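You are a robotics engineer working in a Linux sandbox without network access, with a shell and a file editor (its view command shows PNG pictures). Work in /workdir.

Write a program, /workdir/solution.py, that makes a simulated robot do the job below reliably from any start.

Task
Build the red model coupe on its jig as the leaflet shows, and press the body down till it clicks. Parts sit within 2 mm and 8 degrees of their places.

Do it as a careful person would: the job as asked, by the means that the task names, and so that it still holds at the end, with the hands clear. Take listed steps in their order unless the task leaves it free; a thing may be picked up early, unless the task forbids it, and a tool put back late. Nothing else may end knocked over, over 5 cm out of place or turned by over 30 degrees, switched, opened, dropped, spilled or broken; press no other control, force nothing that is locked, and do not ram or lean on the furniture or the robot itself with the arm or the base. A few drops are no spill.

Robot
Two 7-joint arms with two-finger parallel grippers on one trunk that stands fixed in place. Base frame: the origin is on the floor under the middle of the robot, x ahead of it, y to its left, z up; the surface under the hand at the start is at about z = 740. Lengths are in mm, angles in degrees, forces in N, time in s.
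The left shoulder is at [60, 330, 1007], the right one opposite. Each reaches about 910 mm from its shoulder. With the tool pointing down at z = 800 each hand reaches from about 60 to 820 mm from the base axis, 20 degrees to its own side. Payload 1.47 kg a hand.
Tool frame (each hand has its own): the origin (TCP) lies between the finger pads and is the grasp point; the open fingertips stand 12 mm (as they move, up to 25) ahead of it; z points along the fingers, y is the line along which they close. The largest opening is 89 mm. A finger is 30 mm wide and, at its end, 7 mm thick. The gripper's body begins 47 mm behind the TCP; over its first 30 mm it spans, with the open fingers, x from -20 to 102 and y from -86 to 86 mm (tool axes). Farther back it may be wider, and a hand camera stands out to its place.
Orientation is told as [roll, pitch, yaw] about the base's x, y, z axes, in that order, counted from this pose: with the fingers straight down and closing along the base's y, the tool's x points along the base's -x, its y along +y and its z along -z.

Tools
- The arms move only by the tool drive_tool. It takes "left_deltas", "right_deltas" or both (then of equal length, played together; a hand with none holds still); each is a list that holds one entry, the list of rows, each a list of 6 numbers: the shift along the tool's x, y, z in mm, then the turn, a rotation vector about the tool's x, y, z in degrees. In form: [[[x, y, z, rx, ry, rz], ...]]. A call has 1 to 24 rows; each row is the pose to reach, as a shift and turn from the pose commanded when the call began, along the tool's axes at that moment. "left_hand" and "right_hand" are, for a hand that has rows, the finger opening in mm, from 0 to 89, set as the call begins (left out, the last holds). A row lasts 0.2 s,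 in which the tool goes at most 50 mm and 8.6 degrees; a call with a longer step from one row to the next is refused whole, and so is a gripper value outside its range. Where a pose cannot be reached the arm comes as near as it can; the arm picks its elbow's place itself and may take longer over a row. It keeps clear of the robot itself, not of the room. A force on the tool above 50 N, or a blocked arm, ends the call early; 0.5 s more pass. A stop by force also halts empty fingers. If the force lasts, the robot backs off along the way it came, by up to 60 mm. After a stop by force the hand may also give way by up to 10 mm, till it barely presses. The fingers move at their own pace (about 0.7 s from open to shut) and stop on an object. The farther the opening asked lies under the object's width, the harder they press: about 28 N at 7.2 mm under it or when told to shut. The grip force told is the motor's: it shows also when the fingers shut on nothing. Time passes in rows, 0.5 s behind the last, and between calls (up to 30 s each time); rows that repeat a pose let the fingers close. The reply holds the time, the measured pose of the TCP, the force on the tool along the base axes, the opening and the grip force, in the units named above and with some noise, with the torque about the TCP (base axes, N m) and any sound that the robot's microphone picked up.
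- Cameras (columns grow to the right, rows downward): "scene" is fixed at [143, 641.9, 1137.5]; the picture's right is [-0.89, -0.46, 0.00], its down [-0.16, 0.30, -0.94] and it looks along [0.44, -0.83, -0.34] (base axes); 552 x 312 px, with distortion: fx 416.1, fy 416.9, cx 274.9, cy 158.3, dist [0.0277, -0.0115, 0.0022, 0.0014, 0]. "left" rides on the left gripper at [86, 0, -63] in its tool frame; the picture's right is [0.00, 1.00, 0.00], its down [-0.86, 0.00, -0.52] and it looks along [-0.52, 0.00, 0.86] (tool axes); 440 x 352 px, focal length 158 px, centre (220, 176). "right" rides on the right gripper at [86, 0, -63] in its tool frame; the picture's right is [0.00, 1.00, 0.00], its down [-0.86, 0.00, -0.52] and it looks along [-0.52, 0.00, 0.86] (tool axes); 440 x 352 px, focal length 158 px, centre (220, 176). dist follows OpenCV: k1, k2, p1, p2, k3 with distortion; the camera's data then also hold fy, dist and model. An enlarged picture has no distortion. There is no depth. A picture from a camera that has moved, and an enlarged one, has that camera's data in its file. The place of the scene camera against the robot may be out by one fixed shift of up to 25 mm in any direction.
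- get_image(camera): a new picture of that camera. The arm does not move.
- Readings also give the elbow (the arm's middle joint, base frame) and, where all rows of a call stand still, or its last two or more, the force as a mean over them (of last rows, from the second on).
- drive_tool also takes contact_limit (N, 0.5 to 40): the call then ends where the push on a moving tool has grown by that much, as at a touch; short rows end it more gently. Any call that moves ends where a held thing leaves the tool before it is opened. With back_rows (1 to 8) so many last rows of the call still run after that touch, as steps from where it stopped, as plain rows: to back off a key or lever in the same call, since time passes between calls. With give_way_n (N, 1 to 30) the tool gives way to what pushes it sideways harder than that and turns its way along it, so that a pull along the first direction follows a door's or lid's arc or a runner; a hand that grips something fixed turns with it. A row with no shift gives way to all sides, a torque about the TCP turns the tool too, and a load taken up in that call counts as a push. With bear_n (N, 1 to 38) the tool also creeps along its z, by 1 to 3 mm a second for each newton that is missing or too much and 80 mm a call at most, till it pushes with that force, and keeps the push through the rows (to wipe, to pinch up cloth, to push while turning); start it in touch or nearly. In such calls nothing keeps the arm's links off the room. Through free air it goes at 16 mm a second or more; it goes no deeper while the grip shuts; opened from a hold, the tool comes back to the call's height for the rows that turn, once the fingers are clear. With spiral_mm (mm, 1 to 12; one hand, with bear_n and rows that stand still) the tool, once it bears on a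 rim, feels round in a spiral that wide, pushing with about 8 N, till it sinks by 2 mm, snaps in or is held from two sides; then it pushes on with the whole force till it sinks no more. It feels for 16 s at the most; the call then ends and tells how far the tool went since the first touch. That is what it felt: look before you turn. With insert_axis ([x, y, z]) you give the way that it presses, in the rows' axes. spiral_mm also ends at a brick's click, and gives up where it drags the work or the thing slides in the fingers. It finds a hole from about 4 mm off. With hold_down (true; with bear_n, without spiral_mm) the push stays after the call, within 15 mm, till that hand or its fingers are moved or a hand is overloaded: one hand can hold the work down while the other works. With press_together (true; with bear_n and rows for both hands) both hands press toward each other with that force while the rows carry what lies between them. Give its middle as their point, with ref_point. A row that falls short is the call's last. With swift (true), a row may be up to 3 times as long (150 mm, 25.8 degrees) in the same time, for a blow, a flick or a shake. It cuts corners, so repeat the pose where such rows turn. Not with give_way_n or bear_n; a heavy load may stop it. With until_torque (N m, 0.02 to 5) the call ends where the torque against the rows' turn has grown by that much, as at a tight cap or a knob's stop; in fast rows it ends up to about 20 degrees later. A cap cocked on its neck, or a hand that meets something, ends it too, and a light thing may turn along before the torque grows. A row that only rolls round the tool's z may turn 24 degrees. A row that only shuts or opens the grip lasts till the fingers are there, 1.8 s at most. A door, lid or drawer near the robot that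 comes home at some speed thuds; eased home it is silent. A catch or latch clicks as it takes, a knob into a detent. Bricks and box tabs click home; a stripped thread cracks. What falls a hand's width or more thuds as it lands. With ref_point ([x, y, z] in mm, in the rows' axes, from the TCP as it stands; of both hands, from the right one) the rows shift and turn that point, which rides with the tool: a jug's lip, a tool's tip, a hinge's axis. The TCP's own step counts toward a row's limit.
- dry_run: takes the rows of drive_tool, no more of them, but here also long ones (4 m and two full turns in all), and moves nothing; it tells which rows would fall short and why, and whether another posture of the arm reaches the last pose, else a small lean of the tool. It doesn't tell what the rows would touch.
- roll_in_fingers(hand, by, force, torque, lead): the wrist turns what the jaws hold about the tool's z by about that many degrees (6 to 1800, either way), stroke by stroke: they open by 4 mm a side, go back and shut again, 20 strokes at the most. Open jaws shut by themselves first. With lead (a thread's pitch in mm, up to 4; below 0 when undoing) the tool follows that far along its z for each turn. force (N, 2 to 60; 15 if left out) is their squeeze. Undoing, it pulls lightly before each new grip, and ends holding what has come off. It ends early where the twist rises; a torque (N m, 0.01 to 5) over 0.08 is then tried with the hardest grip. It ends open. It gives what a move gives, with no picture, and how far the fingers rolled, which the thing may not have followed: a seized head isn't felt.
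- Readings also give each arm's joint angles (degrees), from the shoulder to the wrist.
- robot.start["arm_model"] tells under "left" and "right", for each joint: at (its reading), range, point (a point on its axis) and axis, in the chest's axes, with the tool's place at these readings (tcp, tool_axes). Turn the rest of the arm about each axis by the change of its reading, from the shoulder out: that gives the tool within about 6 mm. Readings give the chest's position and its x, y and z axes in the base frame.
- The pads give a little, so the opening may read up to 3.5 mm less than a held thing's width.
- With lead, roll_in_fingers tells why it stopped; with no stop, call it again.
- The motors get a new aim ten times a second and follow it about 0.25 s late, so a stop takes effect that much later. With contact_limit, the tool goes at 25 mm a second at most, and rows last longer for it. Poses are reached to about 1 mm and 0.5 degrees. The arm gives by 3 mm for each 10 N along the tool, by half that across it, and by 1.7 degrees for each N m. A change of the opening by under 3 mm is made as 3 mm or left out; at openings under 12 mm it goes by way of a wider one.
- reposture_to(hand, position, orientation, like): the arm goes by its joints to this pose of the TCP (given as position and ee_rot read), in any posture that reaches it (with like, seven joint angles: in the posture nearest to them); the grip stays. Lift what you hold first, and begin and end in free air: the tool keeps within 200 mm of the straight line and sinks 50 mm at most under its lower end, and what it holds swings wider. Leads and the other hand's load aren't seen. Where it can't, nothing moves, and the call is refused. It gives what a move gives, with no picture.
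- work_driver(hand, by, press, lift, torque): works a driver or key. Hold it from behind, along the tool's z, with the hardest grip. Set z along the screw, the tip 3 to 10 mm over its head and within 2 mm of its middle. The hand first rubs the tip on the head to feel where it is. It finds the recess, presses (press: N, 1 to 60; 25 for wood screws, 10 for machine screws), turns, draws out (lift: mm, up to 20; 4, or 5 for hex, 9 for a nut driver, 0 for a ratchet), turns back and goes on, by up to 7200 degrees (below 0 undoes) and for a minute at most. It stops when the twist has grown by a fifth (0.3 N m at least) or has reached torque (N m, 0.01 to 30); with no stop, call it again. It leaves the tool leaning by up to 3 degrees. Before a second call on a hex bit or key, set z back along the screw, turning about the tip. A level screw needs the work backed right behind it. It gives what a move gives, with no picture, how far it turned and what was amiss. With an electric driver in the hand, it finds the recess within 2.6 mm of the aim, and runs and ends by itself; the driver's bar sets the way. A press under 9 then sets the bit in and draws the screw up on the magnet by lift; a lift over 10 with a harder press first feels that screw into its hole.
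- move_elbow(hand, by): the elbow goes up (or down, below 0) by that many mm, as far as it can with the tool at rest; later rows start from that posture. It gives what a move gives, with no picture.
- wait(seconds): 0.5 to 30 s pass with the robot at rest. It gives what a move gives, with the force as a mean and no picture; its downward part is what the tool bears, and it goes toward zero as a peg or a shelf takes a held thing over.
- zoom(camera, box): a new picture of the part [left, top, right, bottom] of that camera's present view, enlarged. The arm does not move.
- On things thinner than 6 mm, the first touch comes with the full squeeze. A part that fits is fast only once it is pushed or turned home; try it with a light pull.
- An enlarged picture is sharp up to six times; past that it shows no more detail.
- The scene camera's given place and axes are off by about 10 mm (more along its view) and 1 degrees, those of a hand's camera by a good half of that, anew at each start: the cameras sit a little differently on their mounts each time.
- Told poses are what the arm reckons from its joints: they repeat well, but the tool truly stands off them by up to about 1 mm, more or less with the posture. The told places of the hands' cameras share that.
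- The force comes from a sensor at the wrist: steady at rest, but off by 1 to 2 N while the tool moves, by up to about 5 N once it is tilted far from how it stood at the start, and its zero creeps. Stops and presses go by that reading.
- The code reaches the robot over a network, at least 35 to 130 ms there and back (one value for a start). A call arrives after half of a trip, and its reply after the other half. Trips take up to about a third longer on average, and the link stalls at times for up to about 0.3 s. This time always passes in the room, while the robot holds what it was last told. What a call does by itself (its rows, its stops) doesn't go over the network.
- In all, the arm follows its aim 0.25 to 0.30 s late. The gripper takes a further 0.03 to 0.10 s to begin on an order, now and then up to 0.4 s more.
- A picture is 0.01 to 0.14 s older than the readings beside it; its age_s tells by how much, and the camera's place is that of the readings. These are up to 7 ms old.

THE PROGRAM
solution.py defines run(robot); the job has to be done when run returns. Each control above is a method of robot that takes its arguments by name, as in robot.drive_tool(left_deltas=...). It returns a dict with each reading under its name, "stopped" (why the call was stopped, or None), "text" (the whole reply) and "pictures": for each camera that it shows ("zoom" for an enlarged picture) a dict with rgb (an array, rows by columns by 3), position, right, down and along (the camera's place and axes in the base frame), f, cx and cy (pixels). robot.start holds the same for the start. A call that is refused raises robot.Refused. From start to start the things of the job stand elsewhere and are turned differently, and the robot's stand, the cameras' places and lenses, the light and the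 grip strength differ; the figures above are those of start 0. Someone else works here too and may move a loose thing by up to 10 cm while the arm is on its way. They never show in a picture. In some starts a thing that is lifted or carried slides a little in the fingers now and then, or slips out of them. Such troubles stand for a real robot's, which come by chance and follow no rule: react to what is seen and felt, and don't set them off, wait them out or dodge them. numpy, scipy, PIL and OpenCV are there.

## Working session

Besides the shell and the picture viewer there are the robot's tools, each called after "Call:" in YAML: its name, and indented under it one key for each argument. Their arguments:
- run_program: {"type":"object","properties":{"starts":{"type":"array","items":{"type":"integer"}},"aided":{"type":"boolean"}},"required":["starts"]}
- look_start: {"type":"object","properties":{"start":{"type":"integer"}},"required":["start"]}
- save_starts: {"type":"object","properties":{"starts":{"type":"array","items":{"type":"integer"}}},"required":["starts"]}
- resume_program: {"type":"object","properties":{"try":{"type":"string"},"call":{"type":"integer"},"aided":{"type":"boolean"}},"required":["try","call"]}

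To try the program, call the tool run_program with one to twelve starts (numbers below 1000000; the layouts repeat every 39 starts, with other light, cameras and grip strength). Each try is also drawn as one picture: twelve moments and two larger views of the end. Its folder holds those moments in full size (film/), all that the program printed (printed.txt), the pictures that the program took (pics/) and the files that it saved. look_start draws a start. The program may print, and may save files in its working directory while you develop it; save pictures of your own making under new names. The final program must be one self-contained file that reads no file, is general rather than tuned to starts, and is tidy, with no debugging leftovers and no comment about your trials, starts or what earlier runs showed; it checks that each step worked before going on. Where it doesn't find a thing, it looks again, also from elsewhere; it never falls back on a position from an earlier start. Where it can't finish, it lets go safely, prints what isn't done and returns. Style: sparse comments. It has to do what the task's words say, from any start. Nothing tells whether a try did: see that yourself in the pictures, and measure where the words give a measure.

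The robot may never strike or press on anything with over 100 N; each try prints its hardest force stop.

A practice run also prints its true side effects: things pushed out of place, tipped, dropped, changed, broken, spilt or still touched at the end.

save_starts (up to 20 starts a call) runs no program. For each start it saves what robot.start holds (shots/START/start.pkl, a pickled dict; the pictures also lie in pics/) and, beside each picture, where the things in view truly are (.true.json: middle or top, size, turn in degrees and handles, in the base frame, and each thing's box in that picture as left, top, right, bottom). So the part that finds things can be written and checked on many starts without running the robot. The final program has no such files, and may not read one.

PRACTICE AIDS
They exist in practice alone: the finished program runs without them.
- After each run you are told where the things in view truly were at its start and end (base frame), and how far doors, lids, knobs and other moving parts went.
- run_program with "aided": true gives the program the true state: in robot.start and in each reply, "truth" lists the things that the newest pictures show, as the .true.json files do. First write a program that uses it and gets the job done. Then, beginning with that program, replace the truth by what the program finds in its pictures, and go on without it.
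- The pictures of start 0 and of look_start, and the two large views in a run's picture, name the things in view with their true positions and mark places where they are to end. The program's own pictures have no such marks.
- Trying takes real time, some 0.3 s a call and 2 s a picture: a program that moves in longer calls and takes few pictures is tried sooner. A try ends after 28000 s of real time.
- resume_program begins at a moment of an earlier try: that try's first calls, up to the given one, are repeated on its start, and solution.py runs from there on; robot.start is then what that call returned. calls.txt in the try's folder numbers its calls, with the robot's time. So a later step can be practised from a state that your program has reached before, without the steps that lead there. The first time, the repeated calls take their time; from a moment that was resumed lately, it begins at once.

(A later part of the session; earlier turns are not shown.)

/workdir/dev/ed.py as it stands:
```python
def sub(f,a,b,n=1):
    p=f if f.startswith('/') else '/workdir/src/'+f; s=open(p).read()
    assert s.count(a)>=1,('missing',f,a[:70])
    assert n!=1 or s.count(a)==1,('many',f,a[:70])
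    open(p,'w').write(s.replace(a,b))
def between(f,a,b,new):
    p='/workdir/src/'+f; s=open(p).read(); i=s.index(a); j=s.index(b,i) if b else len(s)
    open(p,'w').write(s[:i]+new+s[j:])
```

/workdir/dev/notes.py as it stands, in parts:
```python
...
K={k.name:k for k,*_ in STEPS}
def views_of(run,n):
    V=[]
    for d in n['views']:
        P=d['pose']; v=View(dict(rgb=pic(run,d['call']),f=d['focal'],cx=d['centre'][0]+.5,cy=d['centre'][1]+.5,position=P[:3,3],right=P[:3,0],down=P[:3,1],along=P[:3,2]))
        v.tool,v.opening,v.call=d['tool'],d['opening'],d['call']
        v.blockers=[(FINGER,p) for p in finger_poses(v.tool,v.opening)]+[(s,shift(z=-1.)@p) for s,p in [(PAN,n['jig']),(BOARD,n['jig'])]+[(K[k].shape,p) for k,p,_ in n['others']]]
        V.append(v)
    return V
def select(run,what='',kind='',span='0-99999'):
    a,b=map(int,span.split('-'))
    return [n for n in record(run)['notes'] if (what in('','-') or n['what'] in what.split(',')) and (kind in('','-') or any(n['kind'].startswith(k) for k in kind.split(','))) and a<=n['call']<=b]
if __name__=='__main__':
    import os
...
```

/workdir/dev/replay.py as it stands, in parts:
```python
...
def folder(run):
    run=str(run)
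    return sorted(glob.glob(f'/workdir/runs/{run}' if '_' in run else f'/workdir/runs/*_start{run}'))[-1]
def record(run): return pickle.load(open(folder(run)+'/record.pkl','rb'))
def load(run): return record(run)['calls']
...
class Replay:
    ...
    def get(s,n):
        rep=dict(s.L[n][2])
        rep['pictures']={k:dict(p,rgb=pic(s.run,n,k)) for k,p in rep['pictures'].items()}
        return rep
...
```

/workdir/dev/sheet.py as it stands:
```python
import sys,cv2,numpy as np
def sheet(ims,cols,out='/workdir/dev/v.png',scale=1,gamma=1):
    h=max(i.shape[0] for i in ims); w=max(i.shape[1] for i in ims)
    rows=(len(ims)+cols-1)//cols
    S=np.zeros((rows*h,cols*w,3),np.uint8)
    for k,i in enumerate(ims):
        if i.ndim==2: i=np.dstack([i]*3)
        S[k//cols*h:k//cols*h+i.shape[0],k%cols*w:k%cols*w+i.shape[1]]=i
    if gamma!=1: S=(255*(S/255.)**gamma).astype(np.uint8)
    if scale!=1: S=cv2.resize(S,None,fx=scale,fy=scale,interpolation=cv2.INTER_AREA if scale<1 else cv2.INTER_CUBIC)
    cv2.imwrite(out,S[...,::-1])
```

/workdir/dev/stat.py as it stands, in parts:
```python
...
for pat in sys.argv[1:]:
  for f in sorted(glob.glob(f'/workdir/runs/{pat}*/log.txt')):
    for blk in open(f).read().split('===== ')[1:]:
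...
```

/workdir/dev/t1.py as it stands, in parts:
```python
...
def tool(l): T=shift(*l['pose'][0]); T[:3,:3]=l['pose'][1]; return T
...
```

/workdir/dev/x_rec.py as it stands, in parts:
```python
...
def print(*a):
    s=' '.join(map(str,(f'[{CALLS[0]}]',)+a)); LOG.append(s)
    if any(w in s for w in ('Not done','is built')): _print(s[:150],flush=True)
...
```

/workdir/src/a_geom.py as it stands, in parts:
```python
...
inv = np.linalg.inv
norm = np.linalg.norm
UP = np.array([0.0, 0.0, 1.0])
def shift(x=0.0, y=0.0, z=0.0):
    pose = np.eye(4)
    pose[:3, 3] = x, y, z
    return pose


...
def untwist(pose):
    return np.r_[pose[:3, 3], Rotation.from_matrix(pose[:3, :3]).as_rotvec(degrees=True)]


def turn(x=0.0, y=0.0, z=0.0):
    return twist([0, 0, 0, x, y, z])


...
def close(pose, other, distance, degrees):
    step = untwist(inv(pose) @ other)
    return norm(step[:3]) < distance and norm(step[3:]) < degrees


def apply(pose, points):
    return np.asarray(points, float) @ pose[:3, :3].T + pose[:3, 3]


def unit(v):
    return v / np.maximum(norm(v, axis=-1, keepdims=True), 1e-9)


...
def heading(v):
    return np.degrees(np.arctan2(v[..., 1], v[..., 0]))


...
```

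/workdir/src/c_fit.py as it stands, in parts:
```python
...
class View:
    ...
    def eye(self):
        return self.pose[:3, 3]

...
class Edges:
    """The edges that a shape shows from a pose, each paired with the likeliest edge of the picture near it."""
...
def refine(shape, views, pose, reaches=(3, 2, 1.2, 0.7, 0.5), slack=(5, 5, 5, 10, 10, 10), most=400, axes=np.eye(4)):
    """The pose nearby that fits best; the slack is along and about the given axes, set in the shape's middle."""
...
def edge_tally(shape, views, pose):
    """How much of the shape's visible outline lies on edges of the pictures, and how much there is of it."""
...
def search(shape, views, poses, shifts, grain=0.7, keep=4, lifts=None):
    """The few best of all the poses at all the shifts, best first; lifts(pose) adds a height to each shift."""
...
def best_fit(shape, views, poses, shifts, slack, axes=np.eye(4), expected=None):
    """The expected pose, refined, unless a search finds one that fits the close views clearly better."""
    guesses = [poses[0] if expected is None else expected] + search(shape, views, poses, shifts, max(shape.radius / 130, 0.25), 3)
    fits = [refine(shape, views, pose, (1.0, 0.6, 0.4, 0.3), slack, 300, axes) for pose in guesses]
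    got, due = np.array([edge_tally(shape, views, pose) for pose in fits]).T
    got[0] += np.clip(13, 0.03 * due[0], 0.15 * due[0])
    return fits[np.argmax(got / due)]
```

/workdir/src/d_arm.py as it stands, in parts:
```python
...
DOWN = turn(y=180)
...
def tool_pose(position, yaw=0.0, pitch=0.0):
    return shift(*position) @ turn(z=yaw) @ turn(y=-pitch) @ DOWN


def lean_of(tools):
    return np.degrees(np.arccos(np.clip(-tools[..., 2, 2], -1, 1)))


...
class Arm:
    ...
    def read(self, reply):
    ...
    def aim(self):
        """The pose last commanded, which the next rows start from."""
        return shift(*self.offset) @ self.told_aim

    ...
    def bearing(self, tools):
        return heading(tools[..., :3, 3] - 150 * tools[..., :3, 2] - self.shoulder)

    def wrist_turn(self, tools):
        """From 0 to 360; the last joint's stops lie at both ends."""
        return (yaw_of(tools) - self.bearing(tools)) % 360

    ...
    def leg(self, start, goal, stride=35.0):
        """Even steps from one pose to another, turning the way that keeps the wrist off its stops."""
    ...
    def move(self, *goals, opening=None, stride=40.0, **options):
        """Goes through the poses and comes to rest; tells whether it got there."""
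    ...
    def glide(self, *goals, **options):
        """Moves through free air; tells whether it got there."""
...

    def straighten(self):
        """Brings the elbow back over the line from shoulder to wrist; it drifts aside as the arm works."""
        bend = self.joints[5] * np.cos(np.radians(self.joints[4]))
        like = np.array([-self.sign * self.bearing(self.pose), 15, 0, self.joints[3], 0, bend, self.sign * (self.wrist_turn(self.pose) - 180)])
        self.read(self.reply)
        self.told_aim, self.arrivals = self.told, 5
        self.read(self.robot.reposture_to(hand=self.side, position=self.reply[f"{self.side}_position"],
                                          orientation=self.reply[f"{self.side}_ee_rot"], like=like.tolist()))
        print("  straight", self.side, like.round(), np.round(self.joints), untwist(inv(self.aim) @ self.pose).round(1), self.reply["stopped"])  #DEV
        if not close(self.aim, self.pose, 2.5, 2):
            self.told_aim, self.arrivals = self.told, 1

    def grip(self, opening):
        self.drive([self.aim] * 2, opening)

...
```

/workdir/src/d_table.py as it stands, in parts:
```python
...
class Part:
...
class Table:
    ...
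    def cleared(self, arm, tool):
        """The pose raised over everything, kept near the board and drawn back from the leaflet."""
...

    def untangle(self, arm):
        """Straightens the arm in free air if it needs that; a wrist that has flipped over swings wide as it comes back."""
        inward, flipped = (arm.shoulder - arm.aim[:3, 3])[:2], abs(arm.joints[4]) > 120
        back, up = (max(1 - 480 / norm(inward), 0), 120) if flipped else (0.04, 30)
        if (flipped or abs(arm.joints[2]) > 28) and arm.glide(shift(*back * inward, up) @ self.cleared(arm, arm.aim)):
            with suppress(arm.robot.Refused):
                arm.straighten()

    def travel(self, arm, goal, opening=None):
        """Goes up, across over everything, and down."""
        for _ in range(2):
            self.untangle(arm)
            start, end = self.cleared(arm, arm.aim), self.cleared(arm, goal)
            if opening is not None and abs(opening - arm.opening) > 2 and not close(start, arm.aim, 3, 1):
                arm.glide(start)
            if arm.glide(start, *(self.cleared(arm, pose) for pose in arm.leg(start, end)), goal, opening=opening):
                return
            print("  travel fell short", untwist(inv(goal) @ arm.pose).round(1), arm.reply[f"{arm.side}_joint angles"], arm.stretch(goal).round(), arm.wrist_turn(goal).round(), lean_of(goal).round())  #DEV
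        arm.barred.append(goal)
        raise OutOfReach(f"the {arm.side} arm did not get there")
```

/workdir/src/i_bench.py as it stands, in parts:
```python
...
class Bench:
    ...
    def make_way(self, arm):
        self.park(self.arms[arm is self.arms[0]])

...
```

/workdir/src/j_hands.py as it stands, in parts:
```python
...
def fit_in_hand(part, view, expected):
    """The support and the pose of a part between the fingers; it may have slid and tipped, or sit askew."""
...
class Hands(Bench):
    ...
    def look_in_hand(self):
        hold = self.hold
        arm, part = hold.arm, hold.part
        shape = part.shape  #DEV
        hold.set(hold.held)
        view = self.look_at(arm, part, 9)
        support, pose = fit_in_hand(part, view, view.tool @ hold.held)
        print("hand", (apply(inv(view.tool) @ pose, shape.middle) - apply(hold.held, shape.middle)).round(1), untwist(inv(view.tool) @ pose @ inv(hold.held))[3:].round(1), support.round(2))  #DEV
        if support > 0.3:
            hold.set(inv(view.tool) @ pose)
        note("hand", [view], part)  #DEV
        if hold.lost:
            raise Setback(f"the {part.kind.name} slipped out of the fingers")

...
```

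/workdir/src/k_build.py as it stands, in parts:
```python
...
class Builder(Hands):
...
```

```bash
cd /workdir/dev && python3 - <<'E'
from replay import *
L=load('033_start68')
for i in range(398,462):
    if L[i][0]!='zoom' and ('right_deltas' in L[i][1] or L[i][1].get('hand')=='right'): r=L[i][2]; print(i,L[i][0][:5],np.round(r['right_position']),np.round(r['right_ee_rot']),np.round(r['right_joint angles']))
E
./lg 033_start68 400 470 100 | grep -v -E "said|short"; S=400 C=4 N=8 python3 crop.py 033_start65 hand plenum 500-560; cp v.png v1.png;  S=400 C=4 N=8 python3 crop.py 033_start38 hand plenum 360-420; python3 -c "
import cv2,numpy as np
a,b=cv2.imread('v1.png'),cv2.imread('v.png'); cv2.imwrite('v.png',np.vstack([a[:400],b]))"
```

```text
402 drive [ 584. -237.  862.] [  0. -40. -60.] [  9.  19.  15. 117. -58.  56. -58.]
405 drive [ 562. -214.  864.] [ -8. -30. 169.] [-1. 37.  9. 83. 11. 87. 17.]
406 drive [ 559. -212.  864.] [  0. -40. 150.] [-1. 43.  7. 76. 17. 96. 32.]
408 drive [ 583. -205.  863.] [  0. -40.  60.] [  2.  13.   4. 127.  68.  33.  69.]
410 drive [ 542. -223.  790.] [ -4.  46. 176.] [  85.   39.  -61.  134.  161.   16. -115.]
411 drive [ 542. -223.  790.] [ -4.  46. 176.] [  85.   39.  -61.  134.  161.   16. -115.]
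414 drive [ 552. -223.  782.] [ -3.  46. 176.] [  82.   41.  -59.  132.  161.   16. -114.]
415 drive [ 563. -223.  770.] [ -3.  46. 176.] [  79.   44.  -57.  130.  160.   17. -113.]
416 drive [ 563. -223.  770.] [ -3.  46. 176.] [  79.   44.  -57.  130.  160.   17. -113.]
417 drive [ 563. -223.  785.] [ -3.  46. 176.] [  80.   42.  -58.  130.  159.   16. -113.]
418 drive [ 529. -230.  952.] [ -3.  46. 176.] [ 127.   13. -104.  131.  145.  -12. -119.]
[400] check silen [ 0.2 -0.2 0.3 0. -0. -0.2] 0.67 base [ 0.2 -0.3 0.2]
[400] ===== spare wheel
[409] examine spare wheel [176 176 176 132 131] 0.83 [ 575.4 -221.4 749.7] 46
[409] pick right cost 2.0 w22 lean 46 gap 6.0 True
[409] pick right cost 2.0 w22 lean 46 gap 6.0 True
[413] pre [ 1. -0.7 0. ] 0.88
[416] grip 21.6 22.0 [-0.1 0.2 -0.3] [ 0.5 -0.6 0.2]
[439] set down 5.0 [455. -19. 739.] 0.0
[442] hand [ 0. 0. -0.2] [-0.4 -0.5 0.1] 0.85
[446] ===== spare wheel
[448] straight right [37. 15. 0. 75. 0. 69. 97.] [ 29. 3. 8. 117. -1. 60. 98.] [ 0. 0.6 0. -0. 0.1 0
[456] examine spare wheel [223 223 146 146 -15] 0.83 [456.1 -20.7 743.3] 1
[456] pick right cost 1.1 w22 lean 1 gap 6.0 True
[456] pick right cost 1.1 w22 lean 1 gap 6.0 True
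[459] pre [-0.2 0.6 -0. ] 0.89
[462] grip 21.9 22.0 [-0.2 -0.5 0.2] [ 0.7 -0.2 0.2]
[465] sight [ 0.9 0.1 -0.6] 77 0.61
[466] hand [0. 0. 0.2] [ 0. -2. -0.1] 0.76
5
6Traceback (most recent call last):
  File "<stdin>", line 4, in <module>
KeyError: 'right_position'
```

View /workdir/dev/v.png

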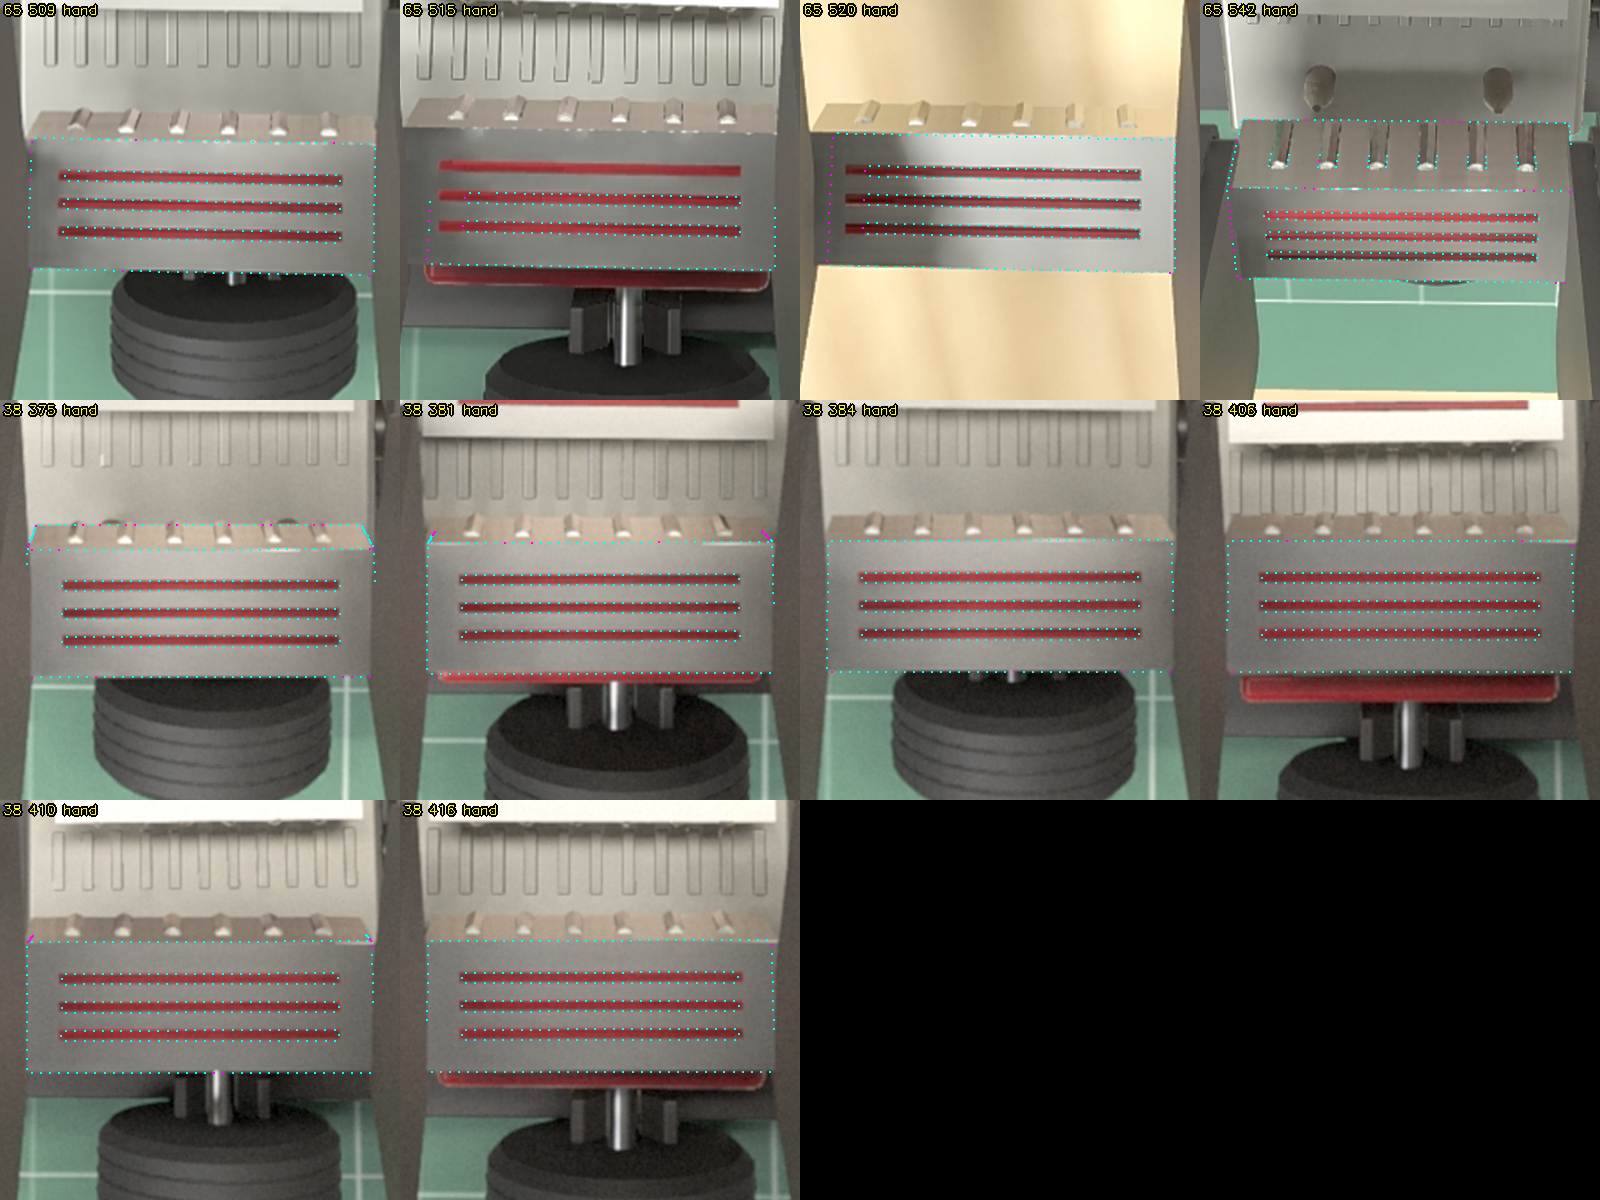

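```bash
cd /workdir/dev && cat > t44.py <<'E'
from notes import *
import j_hands,c_fit,re,os
from j_hands import *
def best_gain(shape, views, poses, shifts, slack, axes=np.eye(4), expected=None):
    guesses = [poses[0] if expected is None else expected] + search(shape, views, poses, shifts, max(shape.radius / 130, 0.25), 3)
    fits = [refine(shape, views, pose, (1.0, 0.6, 0.4, 0.3), slack, 300, axes) for pose in guesses]
    got, due = np.array([edge_tally(shape, views, pose) for pose in fits]).T
    got[0] += np.clip(13, 0.03 * due[0], 0.15 * due[0])
    return fits[np.argmax(got / np.maximum(due,due[0]))]
def cases(run):
    log=open(folder(run)+'/log.txt').read()
    for n in select(run,'hand'):
        m=re.search(r'\[%d\] hand \[([^\]]*)\] \[([^\]]*)\] (\S+)'%n['call'],log)
        d,r=(np.array(m[i].split(),float) for i in(1,2)); v=views_of(run,n)[0]; k=K[n['kind']]
        H=inv(v.tool)@n['pose']; mid=apply(H,k.shape.middle)
        E=shift(*mid-d)@inv(turn(*r))@shift(*-mid)@H if float(m[3])>.3 else H
        yield n,v,k,v.tool@E,d,r,float(m[3])
if __name__=='__main__':
  j_hands.best_fit=best_gain
  for run in sorted(os.listdir('../runs')):
    if run[:3] in sys.argv[1:]:
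        for n,v,k,E,d,r,s in cases(run):
            if norm(d)>1.2 or norm(r)>5:
                s2,P=fit_in_hand(Part(k,E),v,E)
                d2=(apply(inv(v.tool)@P,k.shape.middle)-apply(inv(v.tool)@E,k.shape.middle)); r2=untwist(inv(v.tool)@P@inv(inv(v.tool)@E))[3:]
                same=norm(d-d2)<.6 and norm(r-r2)<2.5
                print(run[-6:],n['call'],k.name[:6],d,r,s,'same' if same else ('->',d2.round(1).tolist(),r2.round(1).tolist(),s2.round(2)),flush=True)
E
timeout 550 python3 t44.py 029 030 031 032 033 | tr -s ' '
```

```text
art134 144 wheel [-0.4 -0.2 0.2] [-0.4 -9.7 -0.3] 0.63 same
art134 344 plenum [-1.6 -0.2 1.5] [ 0.1 -1.9 0.1] 0.82 ('->', [-0.0, 0.0, -0.1], [0.1, -0.6, 0.1], 0.73)
art173 516 seat [ 0.4 0.5 -0.9] [-1.5 6.5 -0.3] 0.69 same
tart41 400 plenum [-1.6 0. 0.8] [ 0.2 -6.4 0.1] 0.81 ('->', [0.0, -0.1, -0.1], [0.1, -0.4, 0.1], 0.76)
tart41 409 plenum [-1.7 -0.2 1. ] [-0. -5.4 -0.1] 0.79 ('->', [-0.0, -0.0, -0.0], [0.0, 0.2, 0.0], 0.73)
tart41 585 seat [ 0.4 0. -0.9] [ 0.3 6.7 -0.1] 0.62 same
tart42 241 plenum [-0.8 0.5 0.8] [-0.4 -1.1 -0.3] 0.84 ('->', [0.0, -0.0, -0.1], [0.0, -0.2, 0.0], 0.78)
tart42 492 seat [ 0.9 -0.2 -0.2] [ 0.4 5.2 -0.3] 0.64 same
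tart43 137 wheel [-0.2 -0.3 3.2] [-0.9 1.7 -0.7] 0.65 ('->', [-0.2, 0.3, 3.3], [0.5, 0.9, 1.0], 0.66)
tart43 170 engine [0.7 0.6 4.8] [0.5 0.7 0.3] 0.71 same
tart43 383 tub [-1. 0.1 1.7] [ 0.4 -0.3 -0.3] 0.61 same
tart43 504 dashbo [0.7 0.1 1.7] [-0.4 0.2 -0.4] 0.76 ('->', [-0.3, 0.0, 2.7], [-0.1, 0.4, -0.1], 0.76)
tart92 119 wheel [-0.1 -0.2 1.7] [ 0. 3.6 -0.5] 0.76 ('->', [-0.0, -0.2, 1.7], [0.0, 11.3, -0.6], 0.69)
tart20 335 plenum [-1. -0.3 1. ] [ 0.1 -1.2 0.1] 0.85 ('->', [0.0, -0.1, -0.0], [0.2, -0.3, 0.2], 0.81)
tart21 142 wheel [-0.1 0. 6. ] [ -0.7 -12.6 -0.3] 0.57 same
tart21 281 silenc [0. 0.8 1.6] [0.2 0.4 0.4] 0.64 same
tart21 500 seat [ 0.8 -0. -1.3] [-0.1 6.8 -0.2] 0.62 same
tart21 586 seat [ 1.4 -0.2 -2. ] [ 0.3 6.1 -0.4] 0.63 same
tart24 439 seat [ 0.4 -0.1 -1. ] [-0.3 8.2 -0.9] 0.56 same
tart25 285 plenum [-1.1 -0.1 1. ] [ 0.1 -1.5 0.1] 0.85 ('->', [0.1, -0.0, -0.2], [-0.1, -0.5, -0.1], 0.8)
tart25 714 body [-1.5 -1.5 3.6] [ 0.2 0.7 -1.2] 0.35 ('->', [0.0, 0.2, -0.2], [0.4, -0.4, 0.3], 0.31)
tart26 296 plenum [-1.4 -0.3 1.4] [ 0.3 -1.5 0.5] 0.78 ('->', [0.0, -0.1, 0.0], [-0.2, -0.2, -0.1], 0.73)
tart26 331 silenc [-0.4 -0.5 -2.6] [-0. 69.6 0. ] 0.58 ('->', [0.0, -0.4, -0.4], [0.8, -1.3, -1.1], 0.38)
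tart26 334 silenc [-0.5 0.5 5.4] [-0.2 2.7 0. ] 0.54 same
tart26 695 wing [ 0. 0.4 -0. ] [-6. 1.3 -0.1] 0.72 ('->', [-2.2, 0.7, -1.1], [-0.1, -12.4, 0.3], 0.39)
tart27 107 wheel [ 0.4 -0. 0. ] [ 0.2 -11.8 0. ] 0.71 same
tart27 210 plenum [-0. -0.2 1.5] [ 0. -0.5 -0. ] 0.76 same
tart28 240 plenum [-1.8 0.2 0.8] [ 0.3 -0.9 0.2] 0.81 same
tart28 449 seat [ 0.8 0.6 -1.5] [-1.2 8.8 -0.3] 0.64 same
tart29 210 plenum [ 2.4 -3.9 -0.7] [15.1 4. -4.3] 0.31 ('->', [0.0, 0.3, 0.9], [0.1, -0.7, 0.0], 0.19)
tart29 212 plenum [-1. -1.7 1.4] [-11.9 -2.5 -4.1] 0.35 ('->', [0.0, 0.0, -0.1], [-0.2, 0.1, 0.2], 0.29)
tart29 214 plenum [-2.3 1.4 2.7] [ 5.5 -1.1 -6.9] 0.46 ('->', [0.0, 0.1, 0.0], [0.3, 0.3, -0.3], 0.34)
tart29 273 wheel [-0.1 0.3 1.7] [-0.4 8.3 -0.6] 0.63 ('->', [0.0, 0.3, 1.6], [-0.3, -12.8, -0.3], 0.62)
tart30 477 seat [ 0.4 -0.5 -1. ] [1.2 8.2 0.3] 0.64 same
tart30 480 seat [-0.8 0.1 1.4] [ 0. -5.8 -0.1] 0.6 ('->', [-0.0, -0.0, -0.1], [-0.1, 2.1, -0.8], 0.54)
tart30 695 wing [-1. -0. 1.1] [ 0.1 -1.6 -0.1] 0.75 ('->', [-0.1, 0.1, 0.3], [0.2, -1.0, -0.0], 0.71)
tart29 116 plenum [-5.5 -0.5 -4.4] [-0.1 46.3 -0.8] 0.37 ('->', [0.0, 0.0, -0.3], [-0.1, -0.3, -0.5], 0.17)
tart29 174 wheel [-1. -0.3 3.3] [ 0.2 12.6 0.4] 0.62 same
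tart29 346 body [1. 0.9 3.2] [ 5.8 -0.2 4.9] 0.55 ('->', [-0.0, 0.0, 0.6], [-0.3, -2.0, -0.8], 0.33)
tart29 457 plenum [-1.1 -0.3 1. ] [-0. -1.3 -0.1] 0.83 ('->', [-0.0, -0.0, -0.1], [-0.2, -0.6, -0.3], 0.74)
tart29 641 seat [-0. -0. -0.3] [-0.1 5.2 -0.2] 0.58 same
tart32 381 tub [1.1 0.1 3.4] [0.2 4.7 0.1] 0.64 same
tart32 415 seat [ 0.7 -0.1 2.8] [-0.8 1. 0.4] 0.62 same
tart33 128 wheel [-0.2 -0. 1.7] [ -0.4 -12.2 -0.4] 0.59 same
tart33 165 wheel [ 0.7 -0.4 1.9] [-1. 8.8 -1.1] 0.65 ('->', [0.9, -0.5, 1.8], [-1.1, 12.0, -1.4], 0.63)
tart35 137 wheel [-0.6 0. 3. ] [ 0.2 -4.6 0.4] 0.68 same
tart35 428 seat [-0.5 0.4 1.2] [-1. 2.8 0.8] 0.61 same
tart36 258 plenum [-0.8 -0.1 2.1] [ 0.2 -2.4 0.2] 0.74 same
tart36 263 plenum [-1.1 -0.1 1. ] [-0. -1.5 0.1] 0.81 ('->', [-0.0, -0.2, -0.0], [-0.2, -0.6, -0.1], 0.75)
tart38 381 plenum [-2.1 0.1 1.3] [ 0.1 -6.2 0. ] 0.79 ('->', [0.0, -0.1, -0.0], [-0.0, -0.0, -0.0], 0.72)
tart38 416 plenum [-1. -0.1 0.8] [-0.1 -1.2 -0. ] 0.79 ('->', [-0.0, 0.0, 0.2], [-0.0, 1.5, 0.0], 0.71)
tart38 481 spare [-0. 0. -1.3] [0.2 0.3 0.1] 0.72 same
tart38 605 seat [ 1.6 -0. -2.9] [ 0.8 10.6 0.4] 0.6 ('->', [1.1, -0.0, -2.0], [0.6, 7.4, 0.1], 0.62)
tart38 612 seat [-1.1 0.1 2.1] [-0.5 -9.2 0.3] 0.61 same
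tart65 509 plenum [-3.5 -0. 2.2] [-0.2 -9.1 0.6] 0.79 ('->', [-0.0, -0.2, -0.1], [-0.3, -0.7, 0.4], 0.72)
tart65 515 plenum [-7.9 0.6 6.1] [ 0.1 -9.1 -0. ] 0.79 ('->', [-0.0, 0.0, 0.2], [0.0, 0.9, -0.0], 0.7)
tart65 520 plenum [ 2.9 -0.2 -2. ] [-0.1 4.7 0.1] 0.79 same
tart65 575 silenc [-0.3 0. 1.4] [-0.2 -0.5 -0.2] 0.77 same
tart65 581 silenc [ 1.4 -0.9 -4.9] [ 0.4 70.1 0.1] 0.59 ('->', [-0.0, 0.2, 0.0], [-0.1, 0.3, -0.3], 0.35)
tart65 584 silenc [2.2 0.2 2.7] [ 0.3 22.5 0.3] 0.72 same
tart68 113 plenum [-1.4 0.8 -0. ] [-3.5 1.1 -6.9] 0.81 ('->', [0.0, -0.1, -1.1], [-0.5, 1.8, -1.6], 0.55)
tart68 253 body [-0.3 -0.5 0.5] [6.1 0.6 0.4] 0.53 ('->', [-0.0, 0.2, -0.3], [1.2, -0.1, -0.7], 0.36)
tart75 461 tub [-1.9 0. 4.3] [ 0.6 -2.5 0.6] 0.72 same
```

```bash
cd /workdir/dev && ./lg 033_start65 555 640 120 | grep -v straight; C=4 python3 notes.py 033_start65,031_start26 hand silencer
```

```text
[555] check plenu [-0.1 -0.3 -0.1 -0.3 -0.1 0.3] 0.83 base [-0.1 -0.2 -0.1]
[555] ===== silencer
[564] examine silencer [153 152 120 119 110] 0.56 [ 524.5 -157.4 754. ] 24
[564] pick right cost 1.8 w42 lean 22 gap 6.0 True
[564] pick right cost 1.8 w42 lean 22 gap 6.0 True
[567] pre [ 0.6 -0.3 -0. ] 0.63
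[570] grip 42.0 42.1 [0.4 0.1 0.1] [ 0.9 0.1 -0.9]
[574] sight [-0.2 -0.1 -0.2] 84 0.67
[575] hand [-0.3 0. 1.4] [-0.2 -0.5 -0.2] 0.77
[581] hand [ 1.4 -0.9 -4.9] [ 0.4 70.1 0.1] 0.59
[581] miss 0.7 [ 2.9 1.3 4.4 0.2 -70. -0.6] [ 0.4 -0.4 -0.6]
[582] set down 12.8 [435. -4. 739.] 35.0
[584] hand [2.2 0.2 2.7] [ 0.3 22.5 0.3] 0.72
[584] set down 12.9 [435. -4. 739.] 0.0
[586] hand [-0. -0.1 0.2] [-0.3 0.7 -0.2] 0.69
[587] said ['stopped in row 13 (right hand): touch'] [ 0.9 -0.5 -0.3]
[590] ===== silencer
[599] examine silencer [204 197 156 155 104] 0.61 [432.5 -1.3 746. ] 1
[599] pick left cost 0.8 w42 lean 1 gap 6.0 True
[599] pick left cost 0.8 w42 lean 1 gap 6.0 True
[602] pre [-0.1 -0.5 -0. ] 0.82
[605] grip 42.0 42.1 [-0.6 -0.5 0.2] [0.3 0.2 0.9]
[608] sight [ 0.2 -0.5 0.1] 104 0.72
[609] hand [-0.1 0.1 0.1] [-0.3 0.8 -0. ] 0.77
[615] hand [ 0. -0. 0.] [0.2 0. 0.2] 0.7
[615] miss 0.0 [ 0.1 -0.2 0.1 0.2 -0.1 -0.3] [0.9 0.1 2.5]
[624] check silen [-0.3 -0.2 -0.1 0. 1.2 -0.7] 0.72 base [-0. 0. 0.1]
[624] ===== spare wheel
[633] examine spare wheel [156 156 99 98 -17] 0.71 [ 559.3 -102.5 754.2] 2
[633] pick right cost 0.9 w22 lean 2 gap 6.0 True
[633] pick right cost 0.9 w22 lean 2 gap 6.0 True
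[636] pre [ 0.8 -0.3 -0. ] 0.84
[639] grip 22.0 22.0 [0.2 0. 0.4] [ 0.4 -0.2 -1. ]
11
```

View /workdir/dev/v.png

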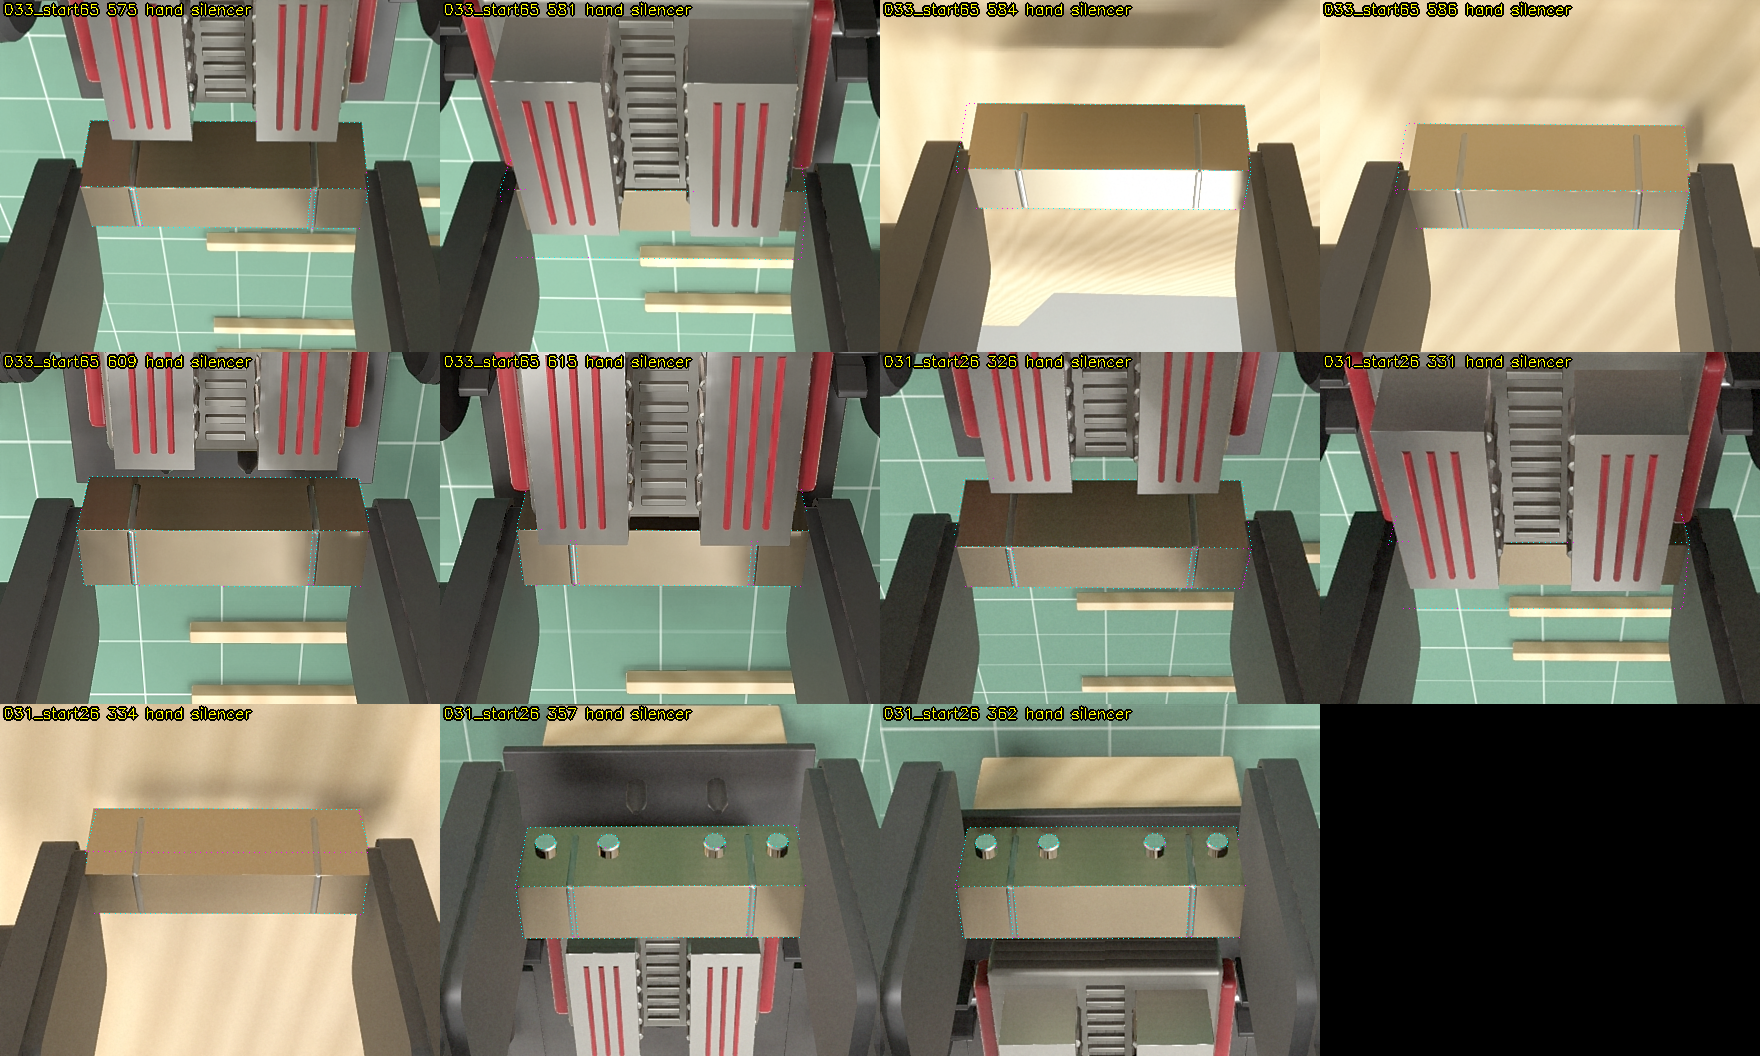

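```bash
cd /workdir/dev && cat > t45.py <<'E'
from t44 import *
R={}
for run in sorted(os.listdir('../runs')):
    if run[:3] in sys.argv[1:]:
        for n,v,k,E,d,r,s in cases(run):
            e=Edges(k.shape,v,E,.6); R.setdefault(k.name,[]).append((round(len(e.index)/e.expected,2),run[-2:],n['call']))
for k,r in R.items(): print(k,len(r),sorted(r)[:6],np.median([x[0] for x in r]))
E
timeout 550 python3 t45.py 030 031 032 033 | tr -d "'"; python3 - <<'E'
from replay import *
L=load('033_start68')
for i in range(418,450):
    if L[i][0]!='zoom' and ('right_deltas' in L[i][1] or L[i][1].get('hand')=='right'):
        r=L[i][2]
        if 'refused' in r: print(i,r['refused'][:200],np.round(L[i][1]['like']))
        elif i<424 or i>436: print(i,L[i][0][:5],np.round(r['right_position']),np.round(r['right_ee_rot']),np.round(r['right_joint angles']))
import os
for run in sorted(os.listdir('../runs')):
    if run[:3]>='029' and os.path.exists(f'../runs/{run}/record.pkl'):
        L=load(run); x=[i for i,c in enumerate(L) if 'refused' in c[2]]
        if x: print(run,x,sum(c[0]=='reposture_to' for c in L))
E
```

```text
wheel set 96 [(0.65, 30, 109), (0.65, 34, 193), (0.65, 65, 154), (0.66, 28, 111), (0.66, 34, 118), (0.66, 75, 114)] 0.81
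engine 49 [(0.87, 25, 180), (0.87, 30, 172), (0.88, 22, 175), (0.88, 23, 172), (0.88, 24, 178), (0.88, 26, 214)] 0.97
plenum 123 [(0.75, 35, 209), (0.75, 38, 342), (0.76, 35, 214), (0.76, 38, 337), (0.77, 31, 302), (0.77, 31, 307)] 0.94
silencer 55 [(0.32, 65, 581), (0.37, 26, 331), (0.45, 30, 331), (0.5, 22, 470), (0.53, 65, 615), (0.56, 31, 373)] 0.93
spare wheel 50 [(0.63, 75, 402), (0.68, 36, 409), (0.76, 26, 392), (0.77, 22, 500), (0.77, 22, 508), (0.77, 26, 398)] 0.89
tub 50 [(0.85, 20, 439), (0.85, 26, 432), (0.86, 24, 362), (0.87, 65, 686), (0.88, 21, 467), (0.88, 32, 386)] 0.94
seat 122 [(0.12, 20, 464), (0.2, 20, 487), (0.4, 28, 561), (0.43, 23, 458), (0.52, 23, 466), (0.52, 28, 556)] 0.89
dashboard 46 [(0.75, 24, 500), (0.75, 27, 595), (0.76, 28, 590), (0.76, 30, 532), (0.76, 35, 464), (0.82, 27, 601)] 0.87
body 55 [(0.81, 22, 773), (0.81, 22, 779), (0.85, 29, 346), (0.86, 29, 350), (0.86, 34, 831), (0.86, 34, 838)] 1.0
wing 46 [(0.76, 65, 982), (0.88, 32, 662), (0.88, 32, 668), (0.94, 36, 783), (0.95, 38, 854), (0.96, 25, 805)] 1.0
418 drive [ 529. -230.  952.] [ -3.  46. 176.] [ 127.   13. -104.  131.  145.  -12. -119.]
419 it found no way there; nothing moved [ 15.  15.   0. 131.   0.   9.  18.]
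420 drive [ 648. -188.  855.] [ -9.   4. 120.] [  13.   67.    8.   30.  170.  -74. -103.]
421 drive [ 526. -217.  974.] [ -9.   5. 120.] [ -6.  25.  31.  85. 163. -65. -93.]
422 it found no way there; nothing moved [14. 15.  0. 85.  0. 62. 74.]
423 drive [ 620. -194.  883.] [ -3.   2. 110.] [ 10.  70.  32.  23. 148. -87. -89.]
425 it found no way there; nothing moved [14. 15.  0. 72.  0. 73. 84.]
428 it found no way there; nothing moved [14. 15.  0. 63.  0. 79. 94.]
431 it found no way there; nothing moved [14. 15.  0. 56.  0. 81. 99.]
434 it found no way there; nothing moved [ 14.  15.   0.  50.   0.  90. 108.]
437 drive [ 579. -202.  991.] [-1. -0. 92.] [ 11.  55.  12.  30. 170. -94. -75.]
438 drive [ 559. -206. 1032.] [-1. -0. 92.] [ 10.  48.  13.  36. 170. -95. -75.]
439 drive [ 575. -202. 1002.] [-2. -0. 96.] [ 11.  54.  14.  30. 168. -95. -79.]
440 drive [ 560. -206. 1033.] [-2. -0. 96.] [ 10.  48.  15.  35. 169. -95. -78.]
441 drive [458. -28. 777.] [  0.   0. 120.] [ 22.  51.  29.  79. 153. -57. -64.]
443 drive [458. -27. 766.] [  0.   0. 120.] [ 22.  52.  28.  79. 153. -56. -64.]
444 drive [458. -27. 766.] [  0.   0. 120.] [ 22.  52.  28.  79. 153. -56. -64.]
445 drive [458. -27. 766.] [  0.   0. 120.] [ 22.  52.  28.  79. 153. -56. -64.]
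446 drive [458. -28. 788.] [  0.   0. 120.] [ 21.  50.  30.  79. 153. -58. -64.]
447 drive [441. -41. 945.] [  0.   0. 120.] [ 18.  37.  34.  75. 159. -74. -68.]
448 repos [440. -41. 945.] [  0.   0. 120.] [ 29.   3.   8. 117.  -1.  60.  98.]
449 drive [446.  -5. 854.] [ -0. -40. 120.] [ 17.  19.   9. 118.  46.  57.  55.]
032_start29 [520] 26
033_start38 [596, 608] 23
033_start68 [419, 422, 425, 428, 431, 434] 27
```

```bash
cd /workdir/dev && python3 - <<'E'
from replay import *
for run,c in (('032_start29',520),('033_start38',596),('033_start38',608)):
    L=load(run); s=L[c][1]['hand']; r=L[c-1][2]; print(s,np.round(r[s+'_position']),np.round(r[s+'_ee_rot']),np.round(r[s+'_joint angles']),np.round(L[c][1]['like']),L[c][2]['refused'])
E
cat > e.py <<'E'
from ed import *
sub('c_fit.py','return fits[np.argmax(got / due)]','return fits[np.argmax(got / np.maximum(due, due[0]))]  # a pose gains nothing by hiding edges')
sub('j_hands.py','''        if support > 0.3:
''','''        edges = Edges(part.shape, view, part.pose, 0.6)
        if support > 0.3 and len(edges.index) > 0.42 * edges.expected:
''')
between('d_arm.py','    def straighten(self):','    def grip(self','''    def straighten(self, goal):
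        """Goes by the joints to the posture with the elbow over the line from shoulder to wrist."""
        bend = self.joints[5] * np.cos(np.radians(self.joints[4])) + lean_of(self.pose) - lean_of(goal)
        like = np.array([-self.sign * self.bearing(goal), 15, 0, self.joints[3], 0, bend, self.sign * (self.wrist_turn(goal) - 180)])
        told = shift(*-self.offset) @ goal
        orientation = Rotation.from_matrix((told @ DOWN)[:3, :3]).as_euler("xyz", degrees=True)
        self.read(self.robot.reposture_to(hand=self.side, position=told[:3, 3].tolist(), orientation=orientation.tolist(), like=like.tolist()))
        self.told_aim, self.arrivals = (told, 5) if close(told, self.told, 2.5, 2) else (self.told, 1)
        print("  straight", self.side, like.round(), np.round(self.joints), untwist(inv(goal) @ self.pose).round(1), self.reply["stopped"])  #DEV

''')
between('d_table.py','    def untangle(self','    def travel(self','''    def untangle(self, arm):
        """As the arm works, its elbow drifts aside and its wrist may flip over; this undoes both in free air."""
        inward, clear = (arm.shoulder - arm.aim[:3, 3]) * [1, 1, 0], self.cleared(arm, arm.aim)
        if abs(arm.joints[4]) > 120:
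            spot = clear[:3, 3] + inward - 460 * unit(inward) + 100 * UP
            goal = tool_pose(spot, heading(-inward) + 180)
            arm.glide(clear, *arm.leg(shift(z=100) @ clear, goal @ turn(y=-35)))  # with the hand near the forearm's line, it swings less
        elif abs(arm.joints[2]) > 28:
            goal = shift(*0.04 * inward + 30 * UP) @ clear
            arm.glide(goal)
        else:
            return
        with suppress(arm.robot.Refused):
            arm.straighten(goal)

''')
E
python3 e.py; cat > x_flip.py <<'E'
def run(robot):
    np.set_printoptions(suppress=True,linewidth=200,legacy='1.25')
    b=Builder(robot); t=b.table
    for arm,spots in zip(b.arms,([(530,-220),(450,-30),(420,-350)],[(450,20),(560,250)])):
        b.make_way(arm)
        for k,(x,y) in enumerate(spots):
          for mode in (0,1):
            p=np.array([x,y,900.]); out=unit((p-arm.shoulder)*[1,1,0]); side=np.cross(UP,out); yaw=heading(out)+180
            pose=lambda o,s: shift(*p)@turn(*(-o*side+s*out))@turn(z=yaw)@DOWN
            t.travel(arm,pose(0,0))
            sg=1 if k%2 else -1
            path=[pose(25,40*sg),pose(60,25*sg),pose(65,0)]+[pose(0,0)]*mode
            arm.move(*path)
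            print(arm.side,x,y,mode,'before',np.round(arm.joints),'out?',(pose(0,0)@turn(y=-35))[:3,2]@out>0)
            t.untangle(arm); print('    after',np.round(arm.joints))
E
cd ..; python3 dev/build.py dev/x_flip.py
```

```text
right [ 529. -229.  954.] [ -2.  48. 177.] [ 124.   17. -101.  132.  142.  -10. -113.] [ 16.  15.   0. 132.   0.   8.  19.] it found no way there; nothing moved
right [423.  -4. 882.] [ 1.  0. 80.] [-66. -46.  95. 116.  50.  70. 108.] [ 42.  15.   0. 116.   0.  44. 143.] it found no way there; nothing moved
right [ 623. -135.  892.] [-1. -2. 91.] [-113.  -50.  110.   90.   51.   74.   79.] [ 19.  15.   0.  90.   0.  47. 108.] it found no way there; nothing moved
```

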